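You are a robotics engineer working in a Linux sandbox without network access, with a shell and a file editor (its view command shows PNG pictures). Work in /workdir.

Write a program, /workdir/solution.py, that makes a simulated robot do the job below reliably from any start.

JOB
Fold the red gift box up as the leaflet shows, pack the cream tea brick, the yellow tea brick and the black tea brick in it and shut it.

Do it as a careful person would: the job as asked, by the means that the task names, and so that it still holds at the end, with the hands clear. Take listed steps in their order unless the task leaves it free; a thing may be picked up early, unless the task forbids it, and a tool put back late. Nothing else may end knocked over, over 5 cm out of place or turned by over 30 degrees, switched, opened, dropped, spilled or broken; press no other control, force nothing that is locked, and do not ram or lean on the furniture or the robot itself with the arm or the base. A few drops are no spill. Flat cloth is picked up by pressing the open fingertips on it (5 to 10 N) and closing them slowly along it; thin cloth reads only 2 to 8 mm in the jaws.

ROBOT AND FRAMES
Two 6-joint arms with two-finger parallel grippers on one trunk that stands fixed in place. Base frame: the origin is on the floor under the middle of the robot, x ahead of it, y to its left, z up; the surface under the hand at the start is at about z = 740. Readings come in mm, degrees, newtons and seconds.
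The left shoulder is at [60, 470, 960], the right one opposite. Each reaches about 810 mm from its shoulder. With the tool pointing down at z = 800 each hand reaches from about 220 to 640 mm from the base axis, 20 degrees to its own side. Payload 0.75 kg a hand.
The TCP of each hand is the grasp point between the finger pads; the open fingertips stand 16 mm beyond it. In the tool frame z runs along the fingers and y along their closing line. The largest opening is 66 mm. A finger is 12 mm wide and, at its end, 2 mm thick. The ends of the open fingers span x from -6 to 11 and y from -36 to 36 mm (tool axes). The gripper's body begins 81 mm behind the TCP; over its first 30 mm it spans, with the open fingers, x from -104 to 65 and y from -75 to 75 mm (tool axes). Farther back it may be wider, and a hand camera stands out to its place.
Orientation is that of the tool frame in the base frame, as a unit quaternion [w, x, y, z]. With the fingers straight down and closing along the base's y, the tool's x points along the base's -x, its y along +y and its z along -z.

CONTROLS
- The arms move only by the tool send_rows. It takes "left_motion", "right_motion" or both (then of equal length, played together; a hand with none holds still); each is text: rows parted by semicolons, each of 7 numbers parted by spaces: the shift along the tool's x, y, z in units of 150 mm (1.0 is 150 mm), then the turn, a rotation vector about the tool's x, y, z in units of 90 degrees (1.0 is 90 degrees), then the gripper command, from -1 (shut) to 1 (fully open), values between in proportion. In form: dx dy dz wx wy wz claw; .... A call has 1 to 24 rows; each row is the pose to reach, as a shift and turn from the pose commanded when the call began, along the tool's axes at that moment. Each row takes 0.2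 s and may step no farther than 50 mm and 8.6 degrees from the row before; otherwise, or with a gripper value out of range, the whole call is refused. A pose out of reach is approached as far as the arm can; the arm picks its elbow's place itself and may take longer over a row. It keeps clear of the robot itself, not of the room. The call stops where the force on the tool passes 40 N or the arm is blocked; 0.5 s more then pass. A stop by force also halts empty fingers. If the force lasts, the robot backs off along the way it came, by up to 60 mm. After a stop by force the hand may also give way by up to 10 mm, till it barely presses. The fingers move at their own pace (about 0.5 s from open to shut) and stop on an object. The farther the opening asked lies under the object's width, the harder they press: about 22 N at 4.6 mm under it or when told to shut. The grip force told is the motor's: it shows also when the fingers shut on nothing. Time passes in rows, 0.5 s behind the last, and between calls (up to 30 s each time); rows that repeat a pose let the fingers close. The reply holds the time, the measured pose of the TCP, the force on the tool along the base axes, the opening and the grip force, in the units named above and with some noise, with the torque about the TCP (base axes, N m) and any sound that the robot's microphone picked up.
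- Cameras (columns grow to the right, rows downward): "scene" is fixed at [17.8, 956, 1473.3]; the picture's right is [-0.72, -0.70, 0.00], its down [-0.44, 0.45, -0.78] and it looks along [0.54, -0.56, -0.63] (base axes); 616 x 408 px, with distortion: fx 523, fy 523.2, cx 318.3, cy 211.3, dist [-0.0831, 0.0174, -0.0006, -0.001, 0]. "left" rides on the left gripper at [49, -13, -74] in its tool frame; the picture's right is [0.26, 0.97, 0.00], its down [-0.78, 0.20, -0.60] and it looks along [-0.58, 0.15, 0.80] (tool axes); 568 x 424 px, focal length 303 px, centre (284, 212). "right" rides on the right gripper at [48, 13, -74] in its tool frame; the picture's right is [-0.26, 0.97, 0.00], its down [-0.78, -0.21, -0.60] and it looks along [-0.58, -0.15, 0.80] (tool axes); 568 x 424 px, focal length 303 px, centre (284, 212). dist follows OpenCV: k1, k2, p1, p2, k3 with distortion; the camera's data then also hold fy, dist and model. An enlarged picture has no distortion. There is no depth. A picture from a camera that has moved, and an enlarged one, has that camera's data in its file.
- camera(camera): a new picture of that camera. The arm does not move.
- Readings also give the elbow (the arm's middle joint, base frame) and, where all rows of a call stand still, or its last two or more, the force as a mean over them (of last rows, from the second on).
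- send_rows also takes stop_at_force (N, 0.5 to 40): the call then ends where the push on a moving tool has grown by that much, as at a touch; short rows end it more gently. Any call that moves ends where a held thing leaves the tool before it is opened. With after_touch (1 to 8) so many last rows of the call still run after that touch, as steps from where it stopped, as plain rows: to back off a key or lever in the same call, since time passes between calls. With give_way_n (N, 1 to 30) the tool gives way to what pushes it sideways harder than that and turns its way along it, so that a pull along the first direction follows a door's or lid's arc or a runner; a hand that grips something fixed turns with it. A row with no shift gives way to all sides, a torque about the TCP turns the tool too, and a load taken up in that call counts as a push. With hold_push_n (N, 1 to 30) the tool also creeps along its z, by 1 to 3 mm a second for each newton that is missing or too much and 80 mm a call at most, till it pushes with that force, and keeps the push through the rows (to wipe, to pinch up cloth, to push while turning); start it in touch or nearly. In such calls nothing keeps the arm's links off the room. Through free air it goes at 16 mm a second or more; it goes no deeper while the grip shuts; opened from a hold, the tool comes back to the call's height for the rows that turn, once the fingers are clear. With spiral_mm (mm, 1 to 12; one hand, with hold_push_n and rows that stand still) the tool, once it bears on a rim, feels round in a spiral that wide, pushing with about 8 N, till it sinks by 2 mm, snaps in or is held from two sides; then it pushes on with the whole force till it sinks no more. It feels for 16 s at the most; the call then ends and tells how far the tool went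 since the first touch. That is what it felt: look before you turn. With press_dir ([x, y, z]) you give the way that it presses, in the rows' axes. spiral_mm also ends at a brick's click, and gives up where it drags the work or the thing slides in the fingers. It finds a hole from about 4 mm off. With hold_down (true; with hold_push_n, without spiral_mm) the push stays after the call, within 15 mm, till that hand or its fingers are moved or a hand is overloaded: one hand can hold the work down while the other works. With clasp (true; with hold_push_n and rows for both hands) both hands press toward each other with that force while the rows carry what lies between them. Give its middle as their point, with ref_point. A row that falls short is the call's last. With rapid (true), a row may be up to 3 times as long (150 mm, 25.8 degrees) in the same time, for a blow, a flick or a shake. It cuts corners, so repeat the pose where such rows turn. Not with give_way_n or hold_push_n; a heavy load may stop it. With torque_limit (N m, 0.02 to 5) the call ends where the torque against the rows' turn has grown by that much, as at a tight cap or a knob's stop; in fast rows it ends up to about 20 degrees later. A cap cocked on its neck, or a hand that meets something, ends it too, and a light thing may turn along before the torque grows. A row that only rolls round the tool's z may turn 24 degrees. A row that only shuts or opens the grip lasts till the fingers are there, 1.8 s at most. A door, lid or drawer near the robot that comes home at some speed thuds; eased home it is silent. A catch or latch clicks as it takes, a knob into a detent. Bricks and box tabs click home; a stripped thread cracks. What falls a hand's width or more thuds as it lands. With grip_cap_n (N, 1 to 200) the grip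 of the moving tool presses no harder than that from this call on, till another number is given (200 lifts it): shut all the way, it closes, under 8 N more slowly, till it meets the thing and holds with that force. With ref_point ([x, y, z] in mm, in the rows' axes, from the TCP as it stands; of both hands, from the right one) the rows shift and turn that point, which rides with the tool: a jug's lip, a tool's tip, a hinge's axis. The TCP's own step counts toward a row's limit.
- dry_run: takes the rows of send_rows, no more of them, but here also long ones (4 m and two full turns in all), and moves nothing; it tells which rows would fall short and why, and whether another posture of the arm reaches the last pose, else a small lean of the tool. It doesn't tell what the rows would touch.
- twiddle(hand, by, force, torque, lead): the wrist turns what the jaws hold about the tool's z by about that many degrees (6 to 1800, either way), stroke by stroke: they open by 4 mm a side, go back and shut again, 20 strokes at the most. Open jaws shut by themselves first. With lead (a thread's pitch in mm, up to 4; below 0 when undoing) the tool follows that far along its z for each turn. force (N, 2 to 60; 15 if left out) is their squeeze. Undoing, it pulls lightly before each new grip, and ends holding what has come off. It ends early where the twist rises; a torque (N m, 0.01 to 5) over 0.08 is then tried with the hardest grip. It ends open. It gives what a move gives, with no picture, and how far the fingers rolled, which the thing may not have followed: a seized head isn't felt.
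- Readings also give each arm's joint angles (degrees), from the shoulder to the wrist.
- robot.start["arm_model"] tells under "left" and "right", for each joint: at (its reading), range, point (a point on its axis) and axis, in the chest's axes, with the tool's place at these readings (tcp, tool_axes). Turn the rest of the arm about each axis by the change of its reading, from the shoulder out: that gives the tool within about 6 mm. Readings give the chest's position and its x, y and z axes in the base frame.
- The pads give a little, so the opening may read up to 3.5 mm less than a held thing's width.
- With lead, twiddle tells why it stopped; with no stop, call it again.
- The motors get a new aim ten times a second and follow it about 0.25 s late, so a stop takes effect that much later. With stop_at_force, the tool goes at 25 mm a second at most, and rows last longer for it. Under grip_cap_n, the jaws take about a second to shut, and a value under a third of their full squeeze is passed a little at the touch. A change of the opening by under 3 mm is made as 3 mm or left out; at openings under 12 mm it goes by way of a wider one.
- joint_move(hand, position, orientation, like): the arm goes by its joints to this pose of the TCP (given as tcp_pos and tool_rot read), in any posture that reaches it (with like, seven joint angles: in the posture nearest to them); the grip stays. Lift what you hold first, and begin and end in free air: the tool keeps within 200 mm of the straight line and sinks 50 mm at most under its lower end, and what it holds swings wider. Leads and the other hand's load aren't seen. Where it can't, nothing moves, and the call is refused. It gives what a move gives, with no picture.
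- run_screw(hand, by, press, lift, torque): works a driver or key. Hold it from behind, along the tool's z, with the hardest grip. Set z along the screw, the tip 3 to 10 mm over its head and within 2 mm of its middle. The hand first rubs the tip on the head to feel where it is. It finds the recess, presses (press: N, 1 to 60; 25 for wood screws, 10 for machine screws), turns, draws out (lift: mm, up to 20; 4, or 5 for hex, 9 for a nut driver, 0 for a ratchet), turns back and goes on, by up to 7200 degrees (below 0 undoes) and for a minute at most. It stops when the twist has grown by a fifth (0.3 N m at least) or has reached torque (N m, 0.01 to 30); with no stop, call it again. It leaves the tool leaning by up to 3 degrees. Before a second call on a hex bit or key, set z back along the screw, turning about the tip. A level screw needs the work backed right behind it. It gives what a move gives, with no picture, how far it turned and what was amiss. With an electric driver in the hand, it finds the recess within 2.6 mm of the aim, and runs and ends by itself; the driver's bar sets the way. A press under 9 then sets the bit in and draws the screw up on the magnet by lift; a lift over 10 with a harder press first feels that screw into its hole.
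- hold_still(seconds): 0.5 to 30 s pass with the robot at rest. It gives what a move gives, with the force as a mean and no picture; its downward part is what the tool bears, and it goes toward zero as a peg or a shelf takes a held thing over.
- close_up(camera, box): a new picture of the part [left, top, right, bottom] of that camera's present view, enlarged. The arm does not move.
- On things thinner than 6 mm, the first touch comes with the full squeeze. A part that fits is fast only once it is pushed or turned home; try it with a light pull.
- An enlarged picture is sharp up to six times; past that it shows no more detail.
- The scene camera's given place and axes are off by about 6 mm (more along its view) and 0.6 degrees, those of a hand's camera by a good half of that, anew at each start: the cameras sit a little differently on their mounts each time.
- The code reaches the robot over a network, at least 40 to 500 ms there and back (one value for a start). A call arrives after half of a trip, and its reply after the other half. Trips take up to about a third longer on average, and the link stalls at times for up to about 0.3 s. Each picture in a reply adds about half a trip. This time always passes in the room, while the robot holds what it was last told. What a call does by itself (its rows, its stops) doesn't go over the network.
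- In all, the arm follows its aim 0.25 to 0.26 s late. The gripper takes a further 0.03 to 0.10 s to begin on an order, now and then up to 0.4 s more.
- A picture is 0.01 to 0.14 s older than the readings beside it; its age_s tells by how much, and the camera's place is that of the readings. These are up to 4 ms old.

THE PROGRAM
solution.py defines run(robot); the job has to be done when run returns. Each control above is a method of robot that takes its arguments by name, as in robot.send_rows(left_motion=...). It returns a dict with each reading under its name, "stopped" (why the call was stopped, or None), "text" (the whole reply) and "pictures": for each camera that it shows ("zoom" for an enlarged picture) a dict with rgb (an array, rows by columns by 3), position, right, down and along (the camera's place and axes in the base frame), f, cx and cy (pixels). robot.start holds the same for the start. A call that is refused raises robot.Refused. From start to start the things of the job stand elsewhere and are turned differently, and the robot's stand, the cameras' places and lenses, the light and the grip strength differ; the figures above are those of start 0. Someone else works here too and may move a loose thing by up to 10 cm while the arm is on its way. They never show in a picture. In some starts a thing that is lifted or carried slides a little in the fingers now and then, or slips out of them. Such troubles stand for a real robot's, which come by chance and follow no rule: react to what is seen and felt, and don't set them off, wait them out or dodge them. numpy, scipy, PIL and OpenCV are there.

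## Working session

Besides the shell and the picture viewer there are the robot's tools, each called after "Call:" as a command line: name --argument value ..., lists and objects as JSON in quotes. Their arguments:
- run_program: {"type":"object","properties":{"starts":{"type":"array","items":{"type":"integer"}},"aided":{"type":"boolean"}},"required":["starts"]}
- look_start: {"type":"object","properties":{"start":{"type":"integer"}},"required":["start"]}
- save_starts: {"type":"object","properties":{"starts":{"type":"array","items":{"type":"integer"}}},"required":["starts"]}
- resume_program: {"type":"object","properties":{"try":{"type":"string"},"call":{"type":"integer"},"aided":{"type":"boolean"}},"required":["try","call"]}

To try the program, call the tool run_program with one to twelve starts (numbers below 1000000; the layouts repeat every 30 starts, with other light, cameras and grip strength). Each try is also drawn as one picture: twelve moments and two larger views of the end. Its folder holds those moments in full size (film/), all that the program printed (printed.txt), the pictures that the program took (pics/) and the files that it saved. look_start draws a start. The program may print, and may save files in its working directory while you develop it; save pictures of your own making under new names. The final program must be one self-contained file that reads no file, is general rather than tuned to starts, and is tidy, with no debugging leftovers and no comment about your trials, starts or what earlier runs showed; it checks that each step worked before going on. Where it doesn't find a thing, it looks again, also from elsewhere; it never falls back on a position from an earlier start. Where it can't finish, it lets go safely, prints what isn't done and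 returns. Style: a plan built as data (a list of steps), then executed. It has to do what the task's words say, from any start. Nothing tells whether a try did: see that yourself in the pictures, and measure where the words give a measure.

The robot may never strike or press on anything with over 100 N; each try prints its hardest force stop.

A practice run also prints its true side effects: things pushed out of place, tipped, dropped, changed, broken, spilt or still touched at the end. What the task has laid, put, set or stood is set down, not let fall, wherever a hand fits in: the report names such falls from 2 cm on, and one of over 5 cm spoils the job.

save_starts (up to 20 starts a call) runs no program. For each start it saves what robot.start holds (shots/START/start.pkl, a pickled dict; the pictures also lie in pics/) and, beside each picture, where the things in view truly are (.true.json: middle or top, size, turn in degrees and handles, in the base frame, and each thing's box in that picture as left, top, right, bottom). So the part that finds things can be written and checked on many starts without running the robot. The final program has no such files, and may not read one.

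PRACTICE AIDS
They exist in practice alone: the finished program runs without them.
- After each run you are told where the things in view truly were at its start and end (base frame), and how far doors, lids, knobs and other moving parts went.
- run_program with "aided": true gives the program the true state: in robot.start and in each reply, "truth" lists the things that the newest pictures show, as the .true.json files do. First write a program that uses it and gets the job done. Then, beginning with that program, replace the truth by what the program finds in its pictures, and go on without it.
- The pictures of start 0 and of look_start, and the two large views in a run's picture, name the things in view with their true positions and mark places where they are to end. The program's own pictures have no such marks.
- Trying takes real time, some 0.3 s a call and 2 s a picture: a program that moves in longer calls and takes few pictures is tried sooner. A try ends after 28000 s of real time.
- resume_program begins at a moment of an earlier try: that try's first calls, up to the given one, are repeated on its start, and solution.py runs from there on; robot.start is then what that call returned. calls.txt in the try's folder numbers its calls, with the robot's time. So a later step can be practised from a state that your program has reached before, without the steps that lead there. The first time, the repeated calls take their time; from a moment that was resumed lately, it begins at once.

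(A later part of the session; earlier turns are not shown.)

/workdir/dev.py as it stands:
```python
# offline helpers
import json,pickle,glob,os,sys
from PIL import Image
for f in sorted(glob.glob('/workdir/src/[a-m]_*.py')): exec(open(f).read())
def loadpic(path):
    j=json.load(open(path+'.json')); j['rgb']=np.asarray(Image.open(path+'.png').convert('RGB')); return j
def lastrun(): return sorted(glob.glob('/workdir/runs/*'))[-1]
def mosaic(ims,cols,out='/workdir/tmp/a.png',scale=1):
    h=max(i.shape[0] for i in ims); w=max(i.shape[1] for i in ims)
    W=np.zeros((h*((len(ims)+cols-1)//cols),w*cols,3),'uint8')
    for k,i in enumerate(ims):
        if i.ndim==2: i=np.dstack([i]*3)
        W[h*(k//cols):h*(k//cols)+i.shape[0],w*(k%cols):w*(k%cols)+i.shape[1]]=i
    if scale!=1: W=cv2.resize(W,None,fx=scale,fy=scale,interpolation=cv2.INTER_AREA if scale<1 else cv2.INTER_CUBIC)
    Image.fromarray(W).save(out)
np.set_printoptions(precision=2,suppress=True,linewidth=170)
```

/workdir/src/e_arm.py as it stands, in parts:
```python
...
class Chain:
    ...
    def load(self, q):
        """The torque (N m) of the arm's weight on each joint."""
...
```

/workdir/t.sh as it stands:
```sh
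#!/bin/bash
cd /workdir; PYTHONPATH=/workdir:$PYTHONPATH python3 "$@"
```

```bash
cd /workdir; for n in 014 018 020 022 024 026 028 031 039 040 041 042 043 044 050 053 054 055 056; do echo "--- $n"; awk '/^def run\(robot\)/{p=1} p' runs/${n}_start12/solution.py | cut -c1-420; done
```

```text
--- 014
def run(robot):
    rig=load(robot,'010_start12/ck_37.pkl'); be=rig.belief; B=be.box; h='left'; arm=rig.arms[h]
    u,v=B[:3,0],B[:3,1]
    for cap,f,roll,ui in ((3,16,3.0,90),(6,20,3.0,90),(10,26,3.0,90),(13,28,3.0,86)):
        snap(rig,'pre',(110,0,20),110); B,u,v=true_box(rig)
        inner=apply(B,(ui,0,.5)); w=150-ui
        T=best(rig,h,hand_pose(inner+u*w/2,-UP,u)); T=about(inner,v,roll)@T
        rig.swing(h,lift(T,30),opening=w); rig.go(h,lift(T,6)); 
        rig.go(h,T,push=-f*UP)
        rig.go(h,T,T,T,T,T,opening=0,push=-f*UP,cap=cap); st(rig,h,'closed')
        out=[]
        for a in (2,4,4,4,6,7,8,9,10,11,12,13,14,16,18,20,24,30):
            rig.go(h,about(inner,v,-a)@T,push=-f*UP,speed=8)
            z=[apply(inv(B)@arm.tool,TIP+[0,s*arm.width/2,0]) for s in (1,-1)]
            out.append('%d:%.1f/%.1f w%.1f g%.1f'%(a,rig.robot.angles()['right side'],np.degrees(np.arcsin((z[0][2]+2.7)/44.5)),arm.width,rig.robot.last[h+'_finger_force']))
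            if arm.width<42: break
        print(cap,f,'; '.join(out))
        A=about(inner,v,-a)@T
        rig.go(h,lift(A,30)); rig.go(h,lift(A,30),opening=66,cap=200)
--- 018
def run(robot):
    rig=load(robot,'017_start12/ck_108.pkl'); be=rig.belief; h='left'; arm=rig.arms[h]
    snap(rig,'pre',(110,0,20),110); B,u,v=true_box(rig)
    def A(): return rig.robot.angles()['right side']
    R=rot(v,40)@axes(-UP,u)
    def at(uu,z): return best(rig,h,pose(R,apply(B,(uu,0,z))-R@(TIP+[0,33,0])))
    rig.swing(h,at(170,60),opening=66)
    H=best(rig,'right',hand_pose(apply(B,(10,0,2)),-UP+.35*u+.3*v,u))
    rig.swing('right',lift(H,50),opening=0); rig.go('right',lift(H,4)); rig.go('right',H,H,push=[-8*UP,-16*UP]); st(rig,'right')
    rig.go(h,at(160,3)); rig.go(h,at(134,3)); st(rig,h)
    def arc(a,r=34): a=np.radians(a); return at(101.5+r*np.cos(a)+1.5*np.sin(a),max(1.5+r*np.sin(a)-1.5*np.cos(a),1))
    now=10
    for top in (60,90,110,130,150,170):
        rig.go(h,*[arc(a) for a in np.arange(now,top+1,10)],speed=8); a1=A(); st(rig,h,top); snap(rig,top,(110,0,20),110)
        now=top-70 if top>70 else 10
        rig.go(h,*[arc(a) for a in np.arange(top,now-1,-10)],speed=10); a2=A(); rig.robot.hold_still(seconds=3); print('top',a1,'rest',a2,A())
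    rig.go(h,at(170,60))
    snap(rig,'end',(110,0,20),110); save(rig,'side')
--- 020
def run(robot):
    rig=load(robot,'010_start12/ck_37.pkl'); be=rig.belief; B=be.box; h='left'; arm=rig.arms[h]
    for at,f,shift in (((0,0),14,(0,50)),((0,0),22,(0,-50))):
        snap(rig,'pre',(0,0,0),300); B,u,v=true_box(rig)
        c=apply(B,(*at,.5))
        T=best(rig,h,hand_pose(c,-UP,u))
        rig.swing(h,lift(T,30),opening=0); rig.go(h,lift(T,6)); 
        rig.go(h,T,T,push=[-f/2*UP,-f*UP]); p0=arm.tip
        M=pose(None,(*shift,0))
        rig.go(h,M@T,push=-f*UP); st(rig,h); p1=arm.tip; B2,_,_=true_box(rig); rig.go(h,lift(M@T,30))
        print(at,f,'hand',p1-p0,'got',(apply(B2,(*at,.5))-c)[:2],yaw_of(B2)-yaw_of(B))
    # slot
    snap(rig,'pre',(0,0,0),300); B,u,v=true_box(rig)
    T=best(rig,h,hand_pose(apply(B,(56,-48,.5))+v*33,-UP,v)); T=about(apply(B,(56,-48,.5)),u,5)@T
    rig.swing(h,lift(T,30),opening=66); rig.go(h,lift(T,6)); rig.go(h,T,push=-6*UP); st(rig,h,'slot')
    for k in range(1,5): rig.go(h,pose(None,-3*k*v)@T,push=-6*UP); st(rig,h,rig.robot.truth['red gift box']['centre'])
    rig.go(h,lift(T,30))
    # ear
    snap(rig,'pre',(110,80,0),110); B,u,v=true_box(rig)
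    c=apply(B,(124,80,-2))
    T=best(rig,h,hand_pose(c,-UP,u))
    rig.swing(h,lift(T,30),opening=54); rig.go(h,lift(T,8)); rig.go(h,T,push=-2*UP); st(rig,h,'ear')
    rig.go(h,T,T,T,T,T,T,opening=0,push=-3*UP,cap=10); st(rig,h,'closed'); snap(rig,'closed',(110,80,0),110)
    rig.go(h,T,push=-5*UP); st(rig,h,'down')
    M=about(c,UP,-30); rig.go(h,lift(T,2),M@lift(T,2)); st(rig,h); snap(rig,'turned',(110,80,0),110)
    rig.go(h,lift(T,2)); snap(rig,'back',(110,80,0),110)
    piv=apply(B,(101.5,80,-1))
    for a in (10,20,30,40,50):
        rig.go(h,about(piv,v,-a)@T,push=-4*UP,cap=20,speed=10); st(rig,h,a)
    snap(rig,'rocked',(110,80,0),110)
--- 022
def run(robot):
    rig=load(robot,'010_start12/ck_37.pkl'); be=rig.belief
    snap(rig,'pre',(0,0,0),300); B=sync(rig)
    h='left'; T=pinch_ear(rig,h,-1)
    G=flat(380,0,-90,B[2,3]); T2=G@inv(B)@T
    rig.go(h,lift(T,2),lift(T2,2),speed=10); be.set_box(G,1,1); rig.go(h,T2,push=-3*UP); snap(rig,'L1',(0,0,0),300)
    rock_side(rig,h,-1,T2); park(rig,h); snap(rig,'rocked',(0,0,0),200); sync(rig)
    h='right'; T=pinch_ear(rig,h,1); rock_side(rig,h,1,T); snap(rig,'rocked',(0,0,0),200); sync(rig)
    save(rig,'started')
    for h,o,s in (('right','left',1),('left','right',-1)):
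        park(rig,h); hold(rig,o,(-s*30,0,1),(-s,0)); snap(rig,'hold',(0,0,0),200); sync(rig)
        sweep(rig,h,h+' side',0,130,35); unhold(rig,o); snap(rig,'swept',(0,0,0),200); sync(rig)
    save(rig,'sides')
--- 024
def run(robot):
    rig=load(robot,'023_start12/ck_53.pkl'); be=rig.belief
    snap(rig,'pre',(0,0,0),300); B=sync(rig)
    for h,o,s,lean in (('right','left',1,20),('left','right',-1,8)):
        park(rig,h); hold(rig,o,(-s*30,0,1),(-s,0),f=22); snap(rig,'hold',(0,0,0),200); sync(rig)
        pry(rig,h,o,(s*146,0),(s,0),arc_path(44.5,44),lean=lean,steps=3); snap(rig,'started',(0,0,0),200); sync(rig)
        if be.angles[h+' side']<4: unhold(rig,o); continue
        sweep(rig,h,h+' side',0,140,35); unhold(rig,o); snap(rig,'swept',(0,0,0),200); sync(rig)
    save(rig,'sides')
--- 026
def run(robot):
    rig=load(robot,'025_start12/ck_126.pkl'); be=rig.belief
    snap(rig,'pre',(0,0,0),200); B=sync(rig)
    for h,o,s in (('left','right',-1),('right','left',1)):
        park(rig,h); hold(rig,o,(-s*45,0,1),(-s,0),f=20,lean=30); snap(rig,'hold',(0,0,0),200); sync(rig)
        for e in (' front ear',' back ear'):
            turn_ear(rig,h,h+e,150); snap(rig,e,(0,0,0),200); sync(rig)
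        unhold(rig,o,90)
    save(rig,'ears')
--- 028
def run(robot):
    rig=load(robot,'027_start12/ck_193.pkl'); be=rig.belief
    snap(rig,'pre',(0,0,0),200); B=sync(rig); park(rig,'right')
    carry_box(rig,'left','left side',flat(410,60,0,be.table)); snap(rig,'L2',(0,0,0),250); sync(rig)
    hold(rig,'left',(0,25,1),(0,1),f=22,lean=30); snap(rig,'hold',(0,-60,0),200); sync(rig)
    save(rig,'L2')
    pry(rig,'right','left',(0,-156.8),(0,-1),chain_path(6),F=11,lean=10,steps=4); snap(rig,'started',(0,-60,0),200); sync(rig)
    save(rig,'pried')
--- 031
def run(robot):
    rig=load(robot,'028_start12/ck_215.pkl'); be=rig.belief
    snap(rig,'pre',(0,0,0),200); B=sync(rig); unhold(rig,'left',90)
    tip2(rig,'left','left side',-35 if PANELS['left side'].axis[1]<0 else 35,[('front',32,(20,-76,1),-90)]); snap(rig,'started',(0,-60,0),200); sync(rig)
    kink(rig,'right'); snap(rig,'kink',(0,-60,0),150); sync(rig)
    save(rig,'kinked')
    crimp(rig,'right')
--- 039
def run(robot):
    rig=load(robot,'038_start12/ck_305.pkl'); be=rig.belief; h='right'; arm=rig.arms[h]
    snap(rig,'pre',(0,-50,20),120); B=sync(rig); flip=np.sign((inv(B)@arm.tool)[1,1])
    look(rig,h,True); B=be.box
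    T=B@at(axes(-UP,(0,flip,0)),np.array([0,-58,50.]))
    rig.go(h,lift(T,30),opening=0); rig.go(h,lift(T,5))
    for f in (3,8,14,20,28):
        rig.go(h,T,T,push=-f*UP); st(rig,h,'press %d'%f)
    rig.go(h,lift(T,30)); st(rig,h,'off'); snap(rig,'pressed',(0,-50,20),120)
    if rig.robot.angles()['top']<85:
        rig.go(h,lift(T,30),opening=26); T=lift(T,-28); rig.go(h,T)
        for cap in (8,16,200):
            rig.go(h,T,T,T,T,opening=0,cap=cap); st(rig,h,'squeeze')
            rig.go(h,lift(T,-4),lift(T,-4),push=-min(cap,30)*UP); st(rig,h,'down')
            rig.go(h,T,T,opening=20); st(rig,h,'open')
        rig.go(h,lift(T,70)); snap(rig,'squeezed',(0,-50,20),120)
    save(rig,'tray')
--- 040
def run(robot):
    rig=load(robot,'039_start12/ck_329.pkl'); be=rig.belief
    for h in HANDS: anchor(rig,h)
    park(rig,'right'); snap(rig,'pre',(0,0,20),200); B=sync(rig)
    carry_box(rig,'left','left side',flat(345,0,-90,be.table)); park(rig,'left'); snap(rig,'L3',(0,100,20),220); sync(rig); save(rig,'L3')
    for h,o,s in (('right','left',1),('left','right',-1)):
        P=PANELS[h+' wing']; along=(168-P.pivot[1])*P.axis[1]
        park(rig,o); crack2(rig,h,h+' wing',along); snap(rig,'cracked',(0,150,0),200); sync(rig)
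        if be.angles[h+' wing']<2: return
        park(rig,h); hold(rig,o,(-s*25,165,1),(-s,0),f=22); snap(rig,'hold',(0,150,0),200); sync(rig)
        sweep3(rig,h,h+' wing',160,27,along,o=o); unhold(rig,o); snap(rig,'swept',(0,150,0),200); sync(rig)
    save(rig,'wings')
--- 041
def run(robot):
    rig=load(robot,'039_start12/ck_329.pkl'); be=rig.belief
    for h in HANDS: anchor(rig,h)
    park(rig,'left'); snap(rig,'pre',(0,0,20),200); B=sync(rig)
    carry_box(rig,'right','left side',flat(500,20,90,be.table)); park(rig,'right'); snap(rig,'L3',(0,100,20),220); sync(rig); save(rig,'L3')
    for h,o,s in (('right','left',-1),('left','right',1)):
        name=o+' wing'; P=PANELS[name]; along=(168-P.pivot[1])*P.axis[1]
        park(rig,o); crack2(rig,h,name,along); snap(rig,'cracked',(0,150,0),200); sync(rig)
        if be.angles[name]<2: return
        park(rig,h); hold(rig,o,(-s*25,165,1),(-s,0),f=22); snap(rig,'hold',(0,150,0),200); sync(rig)
        sweep3(rig,h,name,160,27,along,o=o); unhold(rig,o); snap(rig,'swept',(0,150,0),200); sync(rig)
    save(rig,'wings')
--- 042
def run(robot):
    rig=load(robot,'041_start12/ck_351.pkl'); be=rig.belief
    snap(rig,'pre',(0,100,20),220); B=sync(rig)
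    tip2(rig,'right','left side',35*np.sign(PANELS['left side'].axis[1]),[('lid',29,(45,130,1),0)]); snap(rig,'tipped',(0,100,20),220); sync(rig)
    if be.angles['lid']+be.angles['back']<4: return
    for h,o,s in (('right','left',-1),('left','right',1)):
        name=o+' wing'; P=PANELS[name]; along=(175-P.pivot[1])*P.axis[1]
        park(rig,o); sweep4(rig,h,name,160,27,[(-s*u,172,1) for u in (15,35)],[90+90*s+d for d in (-20,0,20)],along); snap(rig,'swept',(0,150,0),200); sync(rig)
    save(rig,'wings')
--- 043
def run(robot):
    rig=load(robot,'041_start12/ck_351.pkl'); be=rig.belief
    snap(rig,'pre',(0,100,20),220); B=sync(rig)
    tip2(rig,'right','left side',35*np.sign(PANELS['left side'].axis[1]),[('lid',29,(45,130,1),0)]); snap(rig,'tipped',(0,100,20),220); sync(rig)
    save(rig,'tipped')
    for h,o,s in (('right','left',-1),('left','right',1)):
        name=o+' wing'; P=PANELS[name]; along=(175-P.pivot[1])*P.axis[1]
        park(rig,o); sweep4(rig,h,name,160,27,[(-s*u,172,1) for u in (15,35)],[90+90*s+d for d in (-20,0,20)],along); snap(rig,'swept',(0,150,0),200); sync(rig)
    save(rig,'wings')
--- 044
def run(robot):
    rig=load(robot,'043_start12/ck_420.pkl'); be=rig.belief
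    snap(rig,'pre',(0,100,20),220); B=sync(rig)
    park(rig,'left'); carry_box(rig,'right','left side',flat(415,-80,0,be.table),along=0); snap(rig,'L4',(0,100,20),220); sync(rig)
    save(rig,'L4')
    sweep4(rig,'left','flap',150,27,[(u,v,1) for u in (-20,0) for v in (150,)],[250,270,290],0); snap(rig,'flap',(0,150,0),200); sync(rig)
    save(rig,'flap')
--- 050
def run(robot):
    rig=load(robot,'044_start12/ck_454.pkl'); be=rig.belief
    snap(rig,'pre',(0,100,20),220); B=sync(rig); park(rig,'right'); park(rig,'left')
    carry_box(rig,'right','left side',flat(470,0,90,be.table),along=0); snap(rig,'L1',(0,100,20),220); sync(rig); save(rig,'L1')
    for h in ('right','left'):
        park(rig,h); flatten_ear(rig,h,other(h)+' back ear'); park(rig,h); snap(rig,'ears',(0,100,20),220); sync(rig)
    save(rig,'ears')
    if min(be.angles['left back ear'],be.angles['right back ear'])<83: return
    park(rig,'left'); park(rig,'right'); carry_box(rig,'right','left side',flat(415,-60,0,be.table),along=0); snap(rig,'L4',(0,100,20),220); sync(rig); park(rig,'right'); save(rig,'L4')
    back_up(rig,'left'); park(rig,'left',200); snap(rig,'back',(0,60,60),200); sync(rig)
    save(rig,'back')
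--- 053
def run(robot):
    rig=load(robot,'043_start12/ck_368.pkl'); be=rig.belief
    snap(rig,'pre',(0,100,20),220); B=sync(rig)
    for h,o,s in (('right','left',-1),('left','right',1)):
        name=o+' wing'; P=PANELS[name]; along=(175-P.pivot[1])*P.axis[1]
        park(rig,o); sweep4(rig,h,name,178,27,[(-s*u,172,1) for u in (25,45)],[90+90*s+d for d in (-20,0,20)],along); snap(rig,'swept',(0,150,0),200); sync(rig)
        if be.angles[name]<88: return
    park(rig,'right'); park(rig,'left'); save(rig,'wings')
    carry_box(rig,'right','left side',flat(470,0,90,be.table),along=0); snap(rig,'L1',(0,100,20),220); sync(rig)
    for h in ('right','left'):
        park(rig,h); flatten_ear(rig,h,other(h)+' back ear'); park(rig,h); snap(rig,'ears',(0,100,20),220); sync(rig)
    park(rig,'left'); park(rig,'right'); carry_box(rig,'right','left side',flat(415,-60,0,be.table),along=0); snap(rig,'L4',(0,100,20),220); sync(rig); park(rig,'right'); save(rig,'L4')
    sweep4(rig,'left','flap',178,27,[(u,v,1) for u in (-20,0) for v in (145,)],[250,270,290],0); snap(rig,'flap',(0,150,0),200); sync(rig); save(rig,'flap')
    if be.angles['flap']<86: return
    park(rig,'right'); park(rig,'left')
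    back_up(rig,'left'); park(rig,'left',200); snap(rig,'back',(0,60,60),200); sync(rig); park(rig,'right')
    for (x,y,a),u in (((256,-159,30),-52),((307,-217,138),1),((573,-171,110),53)):
        pack(rig,'right',flat(x,y,a,be.table),u)
    park(rig,'right'); snap(rig,'packed',(0,30,20),170); sync(rig); save(rig,'packed')
    shut(rig,'left')
--- 054
def run(robot):
    rig=load(robot,'053_start12/ck_610.pkl'); be=rig.belief; h,o='left','right'
    snap(rig,'pre',(0,-20,40),130); B=sync(rig); flip=np.sign((inv(B)@rig.arms[h].tool)[1,1])
    unhold(rig,o,80); st(rig,h,'alone')
    for l,s,f in ((82,80,4),(86,90,5),(90,98,6),(90,98,10),(90,98,15),(90,98,22)):
        T,w,n=lid_pose(90,l,flip,s=s,w=0,u=25,off=1.5); rig.go(h,B@T,B@T,push=-f*UP); st(rig,h,f)
    snap(rig,'pressed',(0,-20,40),130)
    for z in (3,8,20,60): rig.go(h,lift(B@T,z)); st(rig,h,z)
    park(rig,o,200); park(rig,h,200); rig.robot.hold_still(seconds=3); snap(rig,'end',(0,-20,40),130)
--- 055
def run(robot):
    rig=load(robot,'053_start12/ck_502.pkl'); be=rig.belief
    snap(rig,'pre',(0,100,20),220); B=sync(rig)
    sweep4(rig,'left','flap',100,27,[(u,v,1) for u in (-20,0) for v in (150,)],[250,270,290],0); snap(rig,'flap',(0,150,0),200); sync(rig); save(rig,'flap')
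    park(rig,'right'); park(rig,'left')
    back_up(rig,'left'); park(rig,'left',200); snap(rig,'back',(0,60,60),200); sync(rig); park(rig,'right'); save(rig,'back')
    if be.angles['back']<25: return
    for (x,y,a),u in (((256,-159,30),-52),((307,-217,138),0),((573,-171,110),52)):
        pack(rig,'right',flat(x,y,a,be.table),u)
    park(rig,'right'); snap(rig,'packed',(0,30,20),170); sync(rig); save(rig,'packed')
    shut(rig,'left')
--- 056
def run(robot):
    rig=load(robot,'055_start12/ck_611.pkl'); be=rig.belief
    snap(rig,'pre',(0,-20,40),130); B=sync(rig)
    tuck2(rig,'left',np.sign((inv(B)@rig.arms['left'].tool)[1,1]))
```

View /workdir/start0/pics/000_scene.png

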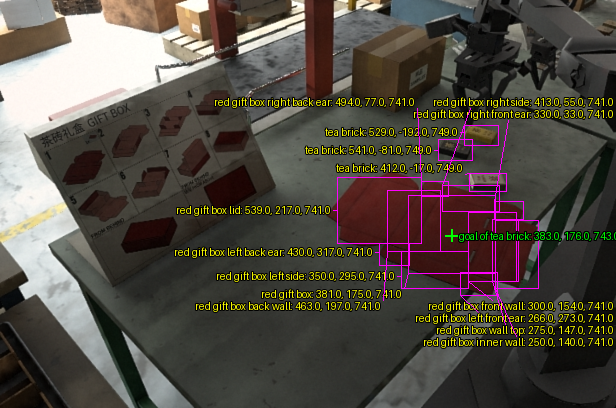

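```bash
cd /workdir; grep -h "^   \[" runs/*/printed.txt | sed 's/^   \[[0-9]*\] //' | sed 's/[0-9]\+/N/g' | sort | uniq -c | sort -rn | head -30 | cut -c1-400; echo; cat runs/039_start12/printed.txt | cut -c1-200 | head -40; tail -5 runs/056_start12/calls.txt | cut -c1-200
```

```text
     36 ['stops so far: N, the hardest at N N']
      3 ['stopped in row N (right hand): the held thing left the tool; the commanded pose is now the measured one']
      2 ['the right wrist leant on something, up to N N']
      2 ["right hand out of reach, approached as far as the arm can: row N (row N: the arm would meet the robot's body; short by N.N mm and N.N degrees)"]
      2    [N.N, N.N, N.N] left tips [N.N N.N  N.N] [ N.N -N.N   N. ] w N.N F [-N.N  N.N   N.N] grip N.N | tN 
      1 ['the left wrist leant on something, up to N N', 'stopped in row N (right hand): the force on the tool passed its limit at N N (the readings are from after the stop) (hand on the other arm); the commanded pose is now the measured one']
      1 ['the left wrist leant on something, up to N N', 'hardest press of base, trunk or arm so far: N N']
      1 ['the left wrist leant on something, up to N N', 'hardest press of base, trunk or arm so far: N N', 'stopped in row N (left hand): the force on the tool passed its limit at N N (the readings are from after the stop) (hand on the other arm); the commanded pose is now the measured one']
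      1 ['stops so far: N, the hardest at N N', 'stopped in row N (left hand): the force on the tool passed its limit at N N (the readings are from after the stop); the commanded pose is now the measured one']
      1 ['stopped in row N (right hand): the force on the tool passed its limit at N N (the readings are from after the stop); the commanded pose is now the measured one']
      1 ['stopped in row N (left hand): the held thing left the tool; the commanded pose is now the measured one']
      1 ['right hand out of reach, approached as far as the arm can: row N (row N: the arm would meet the other arm; short by N.N mm and N.N degrees)']
      1 ['heard: click, click']
      1    [N.N, N.N, N.N] left tips [N.N N.N  N.N] [ N.N -N.N   N.N] w N.N F [-N.N  N.N   N.N] grip N.N | tN 
      1    [N.N, N.N, N.N] left tips [N.N  N.N  N.N] [ N.N -N.N   N. ] w N.N F [-N.N  N.N  N. ] grip N.N | tN 

[306 485s] pre box [408, 35, 742] 1 tilt 0 front=89 top=70 inner=107 rs=88 rbe=75 ls=88 lfe=89 lbe=76
   look right 22 53 shift [-0.3  0.1 -0.1]
  press 3 r [ -0.5 -56.   56.9] [ -0.5 -56.   56.9] w 0.0 F [-10. -13.   1.] g 22.3 | [408, 35] t0 front=90 top=70 inner=108 rs=88 rbe=76 ls=88 lfe=90 lbe=77
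  press 8 r [ -1.2 -57.   53.4] [ -1.2 -57.   53.4] w 0.0 F [2. 2. 5.] g 22.2 | [408, 35] t0 
  press 14 r [ -2.  -58.   48.5] [ -2.  -58.   48.5] w 0.0 F [ 0. -0.  6.] g 22.4 | [408, 35] t0 
  press 20 r [ -2.  -58.1  48.2] [ -2.  -58.1  48.2] w 0.0 F [ -9. -13.  10.] g 22.9 | [408, 35] t0 
  press 28 r [ -2. -58.  48.] [ -2. -58.  48.] w 0.0 F [-7. -8. 16.] g 22.4 | [408, 35] t0 
  off r [  0.6 -54.1  93.5] [  0.6 -54.1  93.5] w 0.0 F [-1. -4. -7.] g 22.9 | [408, 35] t0 
[316 493s] pressed box [408, 35, 742] 1 tilt 0 front=89 top=70 inner=107 rs=88 rbe=75 ls=88 lfe=89 lbe=76
  squeeze r [  0.8 -48.6  34.5] [  0.8 -57.6  34.4] w 9.0 F [1. 2. 4.] g 9.8 | [408, 41] t0 
  down r [  0.8 -48.4  33.1] [  0.9 -57.7  33. ] w 9.3 F [-11. -13.  12.] g 10.1 | [408, 41] t0 
  open r [  1.3 -43.3  37.6] [  1.4 -63.4  37.3] w 20.1 F [ 6.  8. -6.] g 0.1 | [408, 41] t0 
  squeeze r [  0.6 -49.4  38. ] [  0.6 -58.4  37.9] w 9.0 F [15. 18. -0.] g 14.6 | [408, 41] t0 
  down r [  0.6 -49.2  35.9] [  0.6 -58.2  35.8] w 9.0 F [ 1.  2. 20.] g 15.2 | [408, 41] t0 
  open r [ -0.3 -44.2  36.1] [ -0.3 -64.3  36. ] w 20.1 F [-2. -4. -6.] g 0.0 | [408, 40] t0 
  squeeze r [  0.3 -49.4  37.5] [  0.3 -57.5  37.5] w 8.1 F [ 3.  4. -0.] g 32.8 | [408, 41] t0 inner=110
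  down r [  0.4 -48.9  34.7] [  0.4 -57.3  34.6] w 8.4 F [ 0.  0. 29.] g 33.2 | [408, 41] t0 top=78 inner=102
   [327] ['heard: click, click']
  open r [ -0.2 -43.8  35.8] [ -0.1 -64.2  35.6] w 20.4 F [-3. -4. -6.] g 0.1 | [408, 41] t0 top=80 inner=99
[329 510s] squeezed box [408, 41, 742] 2 tilt 0 front=89 top=80 inner=98 rs=88 rbe=75 ls=88 lfe=89 lbe=76
checkpoint tray call 329
637 1016.4 s send_rows
638 1019.8 s send_rows
639 1020.5 s send_rows
640 1026.1 s hold_still
641 1026.2 s close_up
```

```bash
cd /workdir; grep -h "^hold\|^carry\|^tip\|^gap" runs/03[1-9]*/printed.txt runs/04[2-4]*/printed.txt runs/05[0-6]*/printed.txt | sort | uniq -c | cut -c1-150; echo; cut -c1-190 runs/037_start12/printed.txt | head -40; cut -c1-190 runs/038_start12/printed.txt | head -30; cut -c1-220 runs/056_start12/printed.txt
```

```text
      1 carry 17.32816253110162
      1 carry 17.807658659646115
      1 carry 18.346264595123657
      1 carry 18.952770665111395
      1 carry 18.953085091925274
      1 carry 29.01506044461501
      1 carry 7.589368531758765
      1 carry 7.868297339485146
      1 gap 12.322531370523294
      1 gap 12.767182008799011
      1 gap 15.924778339831619
      1 gap 69.86767629128076
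      1 hold ((-15, 172, 1), 180, 25, 0, 57, 28, 22, 57)
      1 hold ((-20, 145, 1), 270, 35, 180, 27, 16, 12, 37)
      1 hold ((-20, 145, 1), 270, 35, 315, 29, 14, 15, 28)
      1 hold ((-20, 150, 1), 270, 35, 0, 32, 16, 15, 37)
      2 hold ((-25, -73, 1), 90, 35, 0, 17, 13, 21, 37)
      1 hold ((-25, -89, 1), 90, 42, 0, 16, 4, 20, 23)
      1 hold ((-25, 172, 1), 180, 25, 0, 56, 19, 21, 57)
      1 hold ((0, -10, 1), 270, 15, 90, 3, 4, 26, 70)
      1 hold ((0, -10, 1), 290, 30, 90, 33, -7, 20, 25)
      1 hold ((0, 15, 1), 75, 35, 135, 11, 18, 23, 23)
      1 hold ((0, 150, 1), 270, 35, 0, 47, 19, 9, 37)
      1 hold ((0, 30, 1), 80, 42, 180, 0, 10, 28, 23)
      1 hold ((15, 172, 1), -20, 25, 0, 47, 40, 28, 57)
      3 hold ((20, -76, 1), -90, 25, 180, 48, 12, 19, 57)
      1 hold ((25, 172, 1), -20, 25, 0, 46, 40, 29, 57)
      1 hold ((40, 30, 1), 80, 25, 90, -4, 0, 21, 40)
      2 hold ((45, 130, 1), 30, 15, 45, 45, 13, 23, 74)
      3 hold ((np.float64(-50.0), -10, 1), 120, 15, 135, 15, 17, 17, 74)
      2 hold ((np.float64(50.0), -10, 1), 60, 15, 45, 15, 18, 17, 74)
      1 hold ((np.float64(50.0), -10, 1), 60, 15, 45, 15, 18, 18, 74)

[278 456s] pre box [405, 27, 741] 1 tilt 0 front=82 top=54 inner=1 rs=76 rfe=92 rbe=76 ls=74 lfe=94 lbe=76
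  over0 f[6. 0.] lag[-1.  0.] r [  0.4 -30.5  87.3] [  1.1 -64.5  32.5] w 64.5 F [ 2. -0.  2.] g 1.0 | [405, 27] t0 front=89 top=52 inner=1 rs=77 rfe=99 rbe=76 ls=76 lfe=101 lbe=77
  over3 f[3. 2.] lag[-1. -1.] r [  0.7 -38.9  76.6] [  1.1 -64.3  33.4] w 50.1 F [ 3. -1.  4.] g 1.5 | [405, 27] t0 top=50 ls=76
  f0 f[-0.  1.] lag[0. 1.] r [ -1.3 -34.4  66.7] [ -1.2 -66.1  31.4] w 47.4 F [-1. -5. -6.] g 0.1 | [405, 27] t0 front=86 top=61 rs=80 rfe=97 ls=78 lfe=99
  f3 f[-1. -1.] lag[0. 1.] r [ -1.1 -29.5  54.8] [ -1.  -65.7  31.1] w 43.2 F [-10. -10.   6.] g 0.7 | [405, 27] t0 front=90 top=74 inner=4 rs=84 rfe=104 ls=84 lfe=106
  f6 f[-3. -5.] lag[2. 4.] r [ -1.1 -29.   40.9] [ -1.  -67.2  27.4] w 40.5 F [ -9. -11.   5.] g 0.4 | [405, 27] t0 top=95 inner=6 rs=91 rfe=99 ls=92 lfe=101
  f6 f[-2. -3.] lag[2. 4.] r [ -1.2 -29.3  40.7] [ -1.  -67.3  27.6] w 40.2 F [ -9. -12.   6.] g 0.5 | [405, 27] t0 rfe=96
  f6 f[-1. -2.] lag[1. 3.] r [ -1.3 -28.3  41.3] [ -1.  -66.3  28.1] w 40.2 F [-3. -5.  4.] g 0.0 | [405, 27] t0 front=89 rfe=93 lfe=100
  f9 f[-3. -3.] lag[ 1. -2.] r [ -1.2 -29.3  37.1] [ -0.9 -66.   29.7] w 37.5 F [-12. -15.   8.] g 0.3 | [405, 27] t0 top=96 inner=12 rs=90 rfe=91 lfe=97
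[287 465s] half box [405, 27, 741] 1 tilt 0 front=88 top=96 inner=11 rs=90 rbe=76 ls=91 lfe=96 lbe=76
checkpoint half call 288
  f0 f[ 1. -5.] lag[-1. -5.] r [  0.2 -28.9  34.4] [  0.4 -63.4  29.8] w 34.8 F [-13. -16.  12.] g 6.0 | [406, 29] t0 inner=18 lfe=95
  f0 f[ 3. -8.] lag[-1. -5.] r [  0.3 -28.9  34.2] [  0.5 -63.4  29.7] w 34.8 F [-4. -5. 14.] g 4.9 | [406, 29] t0 
  f0 f[  4. -12.] lag[-0. -2.] r [  0.3 -30.3  31.2] [  0.6 -63.6  27. ] w 33.6 F [-10. -14.  13.] g 1.3 | [406, 29] t0 inner=25 lfe=94
  f2 f[  4. -12.] lag[0. 3.] r [  0.7 -36.5  20.7] [  0.8 -62.3  19.5] w 25.8 F [-10. -12.   8.] g 2.3 | [407, 30] t0 top=98 inner=48 lfe=90
   [293] ['stopped in row 2 (right hand): the held thing left the tool; the commanded pose is now the measured one']
STOP
  f4 f[ 3. -8.] lag[-0.  2.] r [ -0.6 -41.1  17. ] [ -0.5 -62.7  16.9] w 21.6 F [ 9. 12.  2.] g 3.2 | [406, 30] t0 inner=59
  shut r [  1.4 -40.6  24.9] [  1.6 -59.5  24.6] w 18.9 F [11. 15. -5.] g 31.6 | [408, 31] t3 top=96 inner=62 back=2
[295 474s] shut box [408, 31, 746] 2 tilt 3 front=88 top=96 inner=62 back=1 lid=0 rs=90 rbe=76 ls=91 lfe=89 lbe=76
checkpoint shut call 295
  open r [  2.1 -34.7  29.3] [  2.4 -65.3  28.8] w 30.6 F [ 6.  8. -6.] g 1.8 | [409, 28] t1 front=87 top=89 inner=46 ls=90
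  away r [  1.9 -36.8 110.1] [  2.1 -66.8 109.7] w 30.0 F [-2. -2. -6.] g 0.0 | [407, 42] t0 front=49 top=60 inner=31 back=-0 rs=82 ls=80 lfe=79
[298 477s] away box [407, 42, 742] 2 tilt 0 front=49 top=59 inner=31 rs=81 rbe=75 ls=80 lfe=78 lbe=76
[289 467s] pre box [405, 27, 741] 1 tilt 0 front=88 top=96 inner=11 rs=90 rbe=76 ls=91 lfe=96 lbe=76
  f0 f[ -0. -12.] lag[3. 7.] r [ -1.8 -29.4  21.6] [ -1.6 -66.8  18.8] w 37.5 F [ -9. -12.   7.] g 1.0 | [405, 27] t0 front=88 top=98 inner=34 rs=90 rbe=76 ls=91 lfe=91 lbe=77
  f0 f[ 0. -8.] lag[3. 9.] r [ -2.9 -29.1  19.6] [ -2.8 -66.9  17.3] w 37.8 F [-0. -2.  6.] g 2.1 | [405, 26] t0 
  f2 f[-0. -3.] lag[1. 3.] r [ -2.1 -31.3  17.9] [ -1.9 -64.   18. ] w 32.7 F [-12. -18.   4.] g 3.2 | [406, 29] t0 inner=42 lfe=90
  f2 f[ 1. -2.] lag[0. 3.] r [ -1.4 -30.2  18.3] [ -1.1 -63.2  18.5] w 33.0 F [-13. -18.   2.] g 3.2 | [406, 29] t0 
   [294] ['stopped in row 2 (right hand): the held thing left the tool; the commanded pose is now the measured one']
STOP
  f4 f[1. 0.] lag[-2.  1.] r [ -0.2 -33.1  12.7] [  0.  -61.9  12.7] w 28.8 F [10. 13.  2.] g 1.8 | [407, 31] t0 inner=52
  f0 f[ 0. -4.] lag[ -3. -11.] r [  1.1 -35.2  15. ] [  1.3 -59.3  18.5] w 24.3 F [-13. -20.   4.] g 4.8 | [409, 35] t2 inner=60 back=2
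  f0 f[  1. -10.] lag[-4. -9.] r [  1.8 -34.6  13.7] [  1.8 -59.   17.3] w 24.6 F [-3. -5.  7.] g 5.7 | [409, 35] t1 
checkpoint low call 296
  shut r [  2.2 -41.7  18.7] [  2.1 -50.6  20.1] w 9.0 F [-6. -8.  5.] g 32.6 | [410, 42] t2 front=90 top=70 inner=110 rs=88 ls=88
  roll r [  2.  -45.5  17.8] [  2.1 -53.6  18.1] w 8.1 F [15. 20. -4.] g 33.4 | [409, 38] t1 top=71
  roll r [  1.7 -47.7  16.3] [  1.7 -55.7  15.3] w 8.1 F [13. 16. -5.] g 33.5 | [409, 37] t8 top=70 back=-0
  roll r [  1.8 -47.8  18.6] [  1.9 -55.9  19.1] w 8.1 F [-14. -19.   2.] g 33.1 | [409, 35] t2 top=71 back=2
  roll r [  1.7 -49.3  15.9] [  1.8 -57.4  15.2] w 8.1 F [13. 16. -5.] g 32.3 | [409, 35] t6 inner=109 back=-0
[302 482s] shut box [408, 35, 748] 1 tilt 6 front=89 top=71 inner=108 rs=88 rbe=75 ls=88 lfe=89 lbe=76
checkpoint shut call 302
  open r [  2.4 -37.2  18.9] [  2.6 -67.4  15.9] w 30.3 F [ 7.  9. -6.] g 0.0 | [408, 35] t0 top=70 inner=108
  away r [  2.  -38.9  99.2] [  2.1 -69.   96.2] w 30.3 F [-3. -2. -6.] g 0.0 | [408, 35] t0 
[305 485s] away box [408, 35, 742] 1 tilt 0 front=89 top=70 inner=107 rs=88 rbe=75 ls=88 lfe=89 lbe=76
checkpoint away call 305
[612 988s] pre box [412, -65, 741] 1 tilt 0 front=90 top=91 inner=88 back=90 lid=42 flap=47 rw=93 ls=90 lbe=93 lw=92
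  vee l [20.6 67.1 34. ] [20.6 20.3 72.9] w 60.9 F [-9.  9.  6.] g 0.8 | [412, -71] t0 front=89 top=91 inner=88 back=91 lid=53 flap=48 rw=93 ls=90 lbe=93 lw=92
  57 60 lag [-0.5  3.2] [-0.9 -0.8] slide 0.0 e [0.4 1.1] [-0.9 -0.2] r [-15.1 -58.6  98.8] [-15.1 -58.6  98.8] w 0.0 F [ 4. -1.  5.] g 14.0 | [412, -71] t0 back=90 lid=57 flap=63
  58 75 lag [1.6 1.2] [0.1 1.8] slide 0.1 e [2.5 2.1] [-1.   0.6] r [-16.5 -56.9  87.6] [-16.5 -56.9  87.6] w 0.0 F [-6. -7.  6.] g 14.2 | [412, -66] t0 lid=63
  60 92 lag [1.7 1.2] [0.1 0.6] slide 0.1 e [4.7 3.2] [-0.5  0.3] r [-16.5 -52.2  79.1] [-16.5 -52.2  79.1] w 0.0 F [-8. -9.  6.] g 13.8 | [412, -66] t0 back=87 lid=67 flap=80
  61 109 lag [-0.   1.3] [ 1.7 -1.6] slide 1.9 e [5.4 3.9] [ 2.6 -1.7] r [-14.1 -45.   75.9] [-14.1 -45.   75.9] w 0.0 F [-8. -9.  6.] g 14.0 | [413, -66] t0 back=84 flap=96 lbe=92
  62 109 lag [-0.3  0.8] [-0.4 -0.8] slide 2.0 e [5.5 4.2] [ 1.9 -1.6] r [-14.  -43.3  73.2] [-14.  -43.3  73.2] w 0.0 F [ -8. -10.   6.] g 14.1 | [413, -66] t0 flap=102 lbe=91
  65 109 lag [-0.8 -1.2] [-1.1 -1.8] slide 2.5 e [4.1 3.3] [ 1.3 -2.5] r [-14.8 -43.3  68.5] [-14.8 -43.3  68.5] w 0.0 F [-4. -5.  5.] g 13.9 | [413, -65] t0 lid=69 flap=103
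  68 109 lag [ 0.1 -2.6] [-2.1 -0.1] slide 1.5 e [3.4 2.3] [-1.4 -1.6] r [-15.5 -44.1  61.2] [-15.5 -44.1  61.2] w 0.0 F [-2. -4.  5.] g 13.7 | [413, -65] t0 back=85 flap=106
  71 109 lag [ 0.8 -3.5] [-1.8 -1.3] slide 0.9 e [3.1 1.2] [-3.7 -1.1] r [-13.9 -45.7  57.6] [-13.9 -45.7  57.6] w 0.0 F [ 2. -2.  4.] g 13.5 | [413, -65] t0 back=86
  73 108 lag [ 0.8 -3.8] [-2.  -1.2] slide 1.0 e [ 2.7 -0.1] [-6.5 -0.3] r [-13.9 -46.2  55.2] [-13.9 -46.2  55.2] w 0.0 F [ 3. -1.  4.] g 13.7 | [413, -65] t0 lid=71
  76 106 lag [ 0.6 -1.2] [ 0.1 -0.8] slide 1.2 e [ 3.4 -0.1] [-6.3 -0.7] r [-14.2 -49.2  52.5] [-14.2 -49.2  52.5] w 0.0 F [ 4. -1.  5.] g 14.5 | [413, -65] t0 back=85 lid=77 flap=98
[626 1002s] in box [413, -65, 741] 0 tilt 0 front=89 top=91 inner=88 back=85 lid=77 flap=98 rs=89 rw=93 ls=90 lbe=89 lw=92
checkpoint in call 626
  alone l [20.8 63.8 30.2] [20.8 12.6 62.7] w 60.6 F [-4.  8.  5.] g 0.5 | [413, -65] t0 flap=92 rs=90 lbe=89
  10 l [18.1 68.2 16.1] [18.2 14.6 45.1] w 60.9 F [-9. 10.  6.] g 0.9 | [413, -64] t0 back=87 lid=95 flap=85 rw=92 lw=91
  15 l [18.7 66.7 15.8] [18.4 12.8 44.1] w 60.9 F [-9. 10. 13.] g 1.7 | [413, -64] t0 back=89 lid=94 flap=86
  20 l [18.7 66.7 15.8] [18.4 12.4 44.1] w 61.2 F [-8.  9. 18.] g 3.1 | [413, -64] t0 
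  0 l [19.8 65.3 17.3] [19.4 11.8 45.2] w 60.3 F [-10.  10.   3.] g 0.1 | [413, -64] t0 back=87 lid=95 flap=84
  8 l [21.  70.2 26.6] [20.5 16.8 54.5] w 60.3 F [ 11. -13.  -4.] g 0.1 | [413, -64] t0 
  50 l [20.2 89.8 69.4] [20.  36.6 97.7] w 60.3 F [ 11. -11.  -5.] g 0.0 | [413, -64] t0 
[641 1026s] end box [413, -64, 741] 0 tilt 0 front=89 top=91 inner=88 back=87 lid=95 flap=84 rs=89 rw=92 ls=90 lbe=89 lw=91
checkpoint end call 641
```

```bash
cd /workdir; cat > tmp/q.py <<'E'
from dev import *
s=pickle.load(open('shots/0/start.pkl','rb')); print(list(s.keys())); print(s['text'][:300] if 'text' in s else '')
for n in range(20):
    T={}
    for f in glob.glob(f'shots/{n}/pics/*.true.json'):
        j=json.load(open(f)); j=j['things'] if isinstance(j,dict) and 'things' in j else j
        for t in j:
            k=t['name']+(str([round(c/20) for c in t['centre'][:2]]) if t['name']=='tea brick' else ''); T[k]=t
    if n==0: print([ (k,t.get('size')) for k,t in T.items() if not k.startswith('red gift box ')]); print([t for t in T.values() if t['name']=='tea brick'][0])
    print(n,[(k[:5],[int(c) for c in t['centre'][:2]],int(t['yaw'])) for k,t in T.items() if not k.startswith(('red gift box ','goal'))])
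E
./t.sh tmp/q.py
```

```text
['stopped', 'text', 'clock', 'left_tcp_pos', 'left_tool_rot', 'left_wrist_force', 'left_ft_torque', 'left_gripper_width', 'left_finger_force', 'left_joint angles', 'left_elbow', 'right_tcp_pos', 'right_tool_rot', 'right_wrist_force', 'right_ft_torque', 'right_gripper_width', 'right_finger_force', 'right_joint angles', 'right_elbow', 'chest position', 'chest axes', 'pictures', 'arm_model']
clock: 0.0
left_tcp_pos: [359.4, 214.7, 1049.7]
left_tool_rot: [-0.004, 0.0, 1.0, 0.004]
left_wrist_force: [0.4, 0.6, 0.8]
left_ft_torque: [0.05, 0.06, 0.0]
left_gripper_width: 66.0
left_finger_force: 0.0
left_joint angles: [40.5, 6.9, 0.0, 83.3, -0.1, 90.4, 40.4]
left_elbow: [133.0, 408.0, 1250.9]

[('red gift box', [203.0, 123.0, 3.0]), ('tea brick[21, -1]', [44.0, 76.0, 18.0]), ('tea brick[26, -10]', [44.0, 76.0, 18.0]), ('tea brick[27, -4]', [44.0, 76.0, 18.0])]
{'name': 'tea brick', 'centre': [412.0, -17.0, 749.0], 'size': [44.0, 76.0, 18.0], 'yaw': 132.0, 'tilt': 0, 'foot_top_z': [740.0, 758.0], 'box': [0, 0, 85, 75]}
0 [('red g', [381, 175], -75), ('tea b', [412, -17], 132), ('tea b', [529, -192], -78), ('tea b', [541, -81], -72)]
1 [('red g', [387, 236], -19), ('tea b', [407, -145], -125), ('tea b', [345, -17], 58), ('tea b', [541, -52], -76)]
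2 [('red g', [371, 260], 7), ('tea b', [279, 16], 105), ('tea b', [266, -122], -158), ('tea b', [423, -18], 65)]
3 [('red g', [504, 251], 17), ('tea b', [593, -39], -112), ('tea b', [454, -132], -7), ('tea b', [353, -5], -152)]
4 [('red g', [361, 93], 20), ('tea b', [420, -109], 86), ('tea b', [320, -192], 137), ('tea b', [551, -73], 56)]
5 [('red g', [376, 238], -142), ('tea b', [429, -98], 118), ('tea b', [350, -234], -53), ('tea b', [566, -131], -164)]
6 [('red g', [385, 167], -95), ('tea b', [596, -43], -177), ('tea b', [402, -241], -75), ('tea b', [617, -207], -83)]
7 [('red g', [448, 174], 41), ('tea b', [308, -1], 122), ('tea b', [486, -309], 35), ('tea b', [477, -77], -100)]
8 [('red g', [295, 180], -66), ('tea b', [309, -5], -71), ('tea b', [379, -166], 155), ('tea b', [477, 2], -142), ('leafl', [727, 520], -83)]
9 [('red g', [430, 183], 19), ('tea b', [387, -118], 88), ('tea b', [345, -304], 76), ('tea b', [482, -110], 178), ('sampl', [755, -310], -87)]
10 [('red g', [475, 286], -21), ('tea b', [319, -174], 16), ('tea b', [393, -5], -107), ('tea b', [562, 37], 72)]
11 [('red g', [417, 331], 42), ('tea b', [552, -136], -27), ('tea b', [336, -166], -5), ('tea b', [421, 11], -129)]
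12 [('red g', [406, 112], 31), ('tea b', [551, -61], 58), ('tea b', [279, -153], 10), ('tea b', [368, -188], 105)]
13 [('red g', [295, 214], 11), ('tea b', [382, -250], -97), ('tea b', [337, -158], -96), ('tea b', [402, 14], 14)]
14 [('red g', [372, 212], -50), ('tea b', [383, -64], 30), ('tea b', [396, -184], -58), ('tea b', [596, -49], 42)]
15 [('red g', [490, 231], 3), ('tea b', [452, -171], 63), ('tea b', [274, 18], -127), ('tea b', [379, -55], 67)]
16 [('red g', [312, 222], -167), ('tea b', [357, -197], -175), ('tea b', [226, -208], -130), ('tea b', [450, -139], -119)]
17 [('red g', [406, 301], -121), ('tea b', [254, -66], -157), ('tea b', [465, -62], 56), ('tea b', [318, 75], 172)]
18 [('red g', [377, 296], 20), ('tea b', [469, -107], 18), ('tea b', [377, -173], -177), ('tea b', [291, -1], -151)]
19 [('red g', [427, 210], 11), ('tea b', [281, 23], 180), ('tea b', [527, -58], 179), ('tea b', [269, -119], 175)]
```

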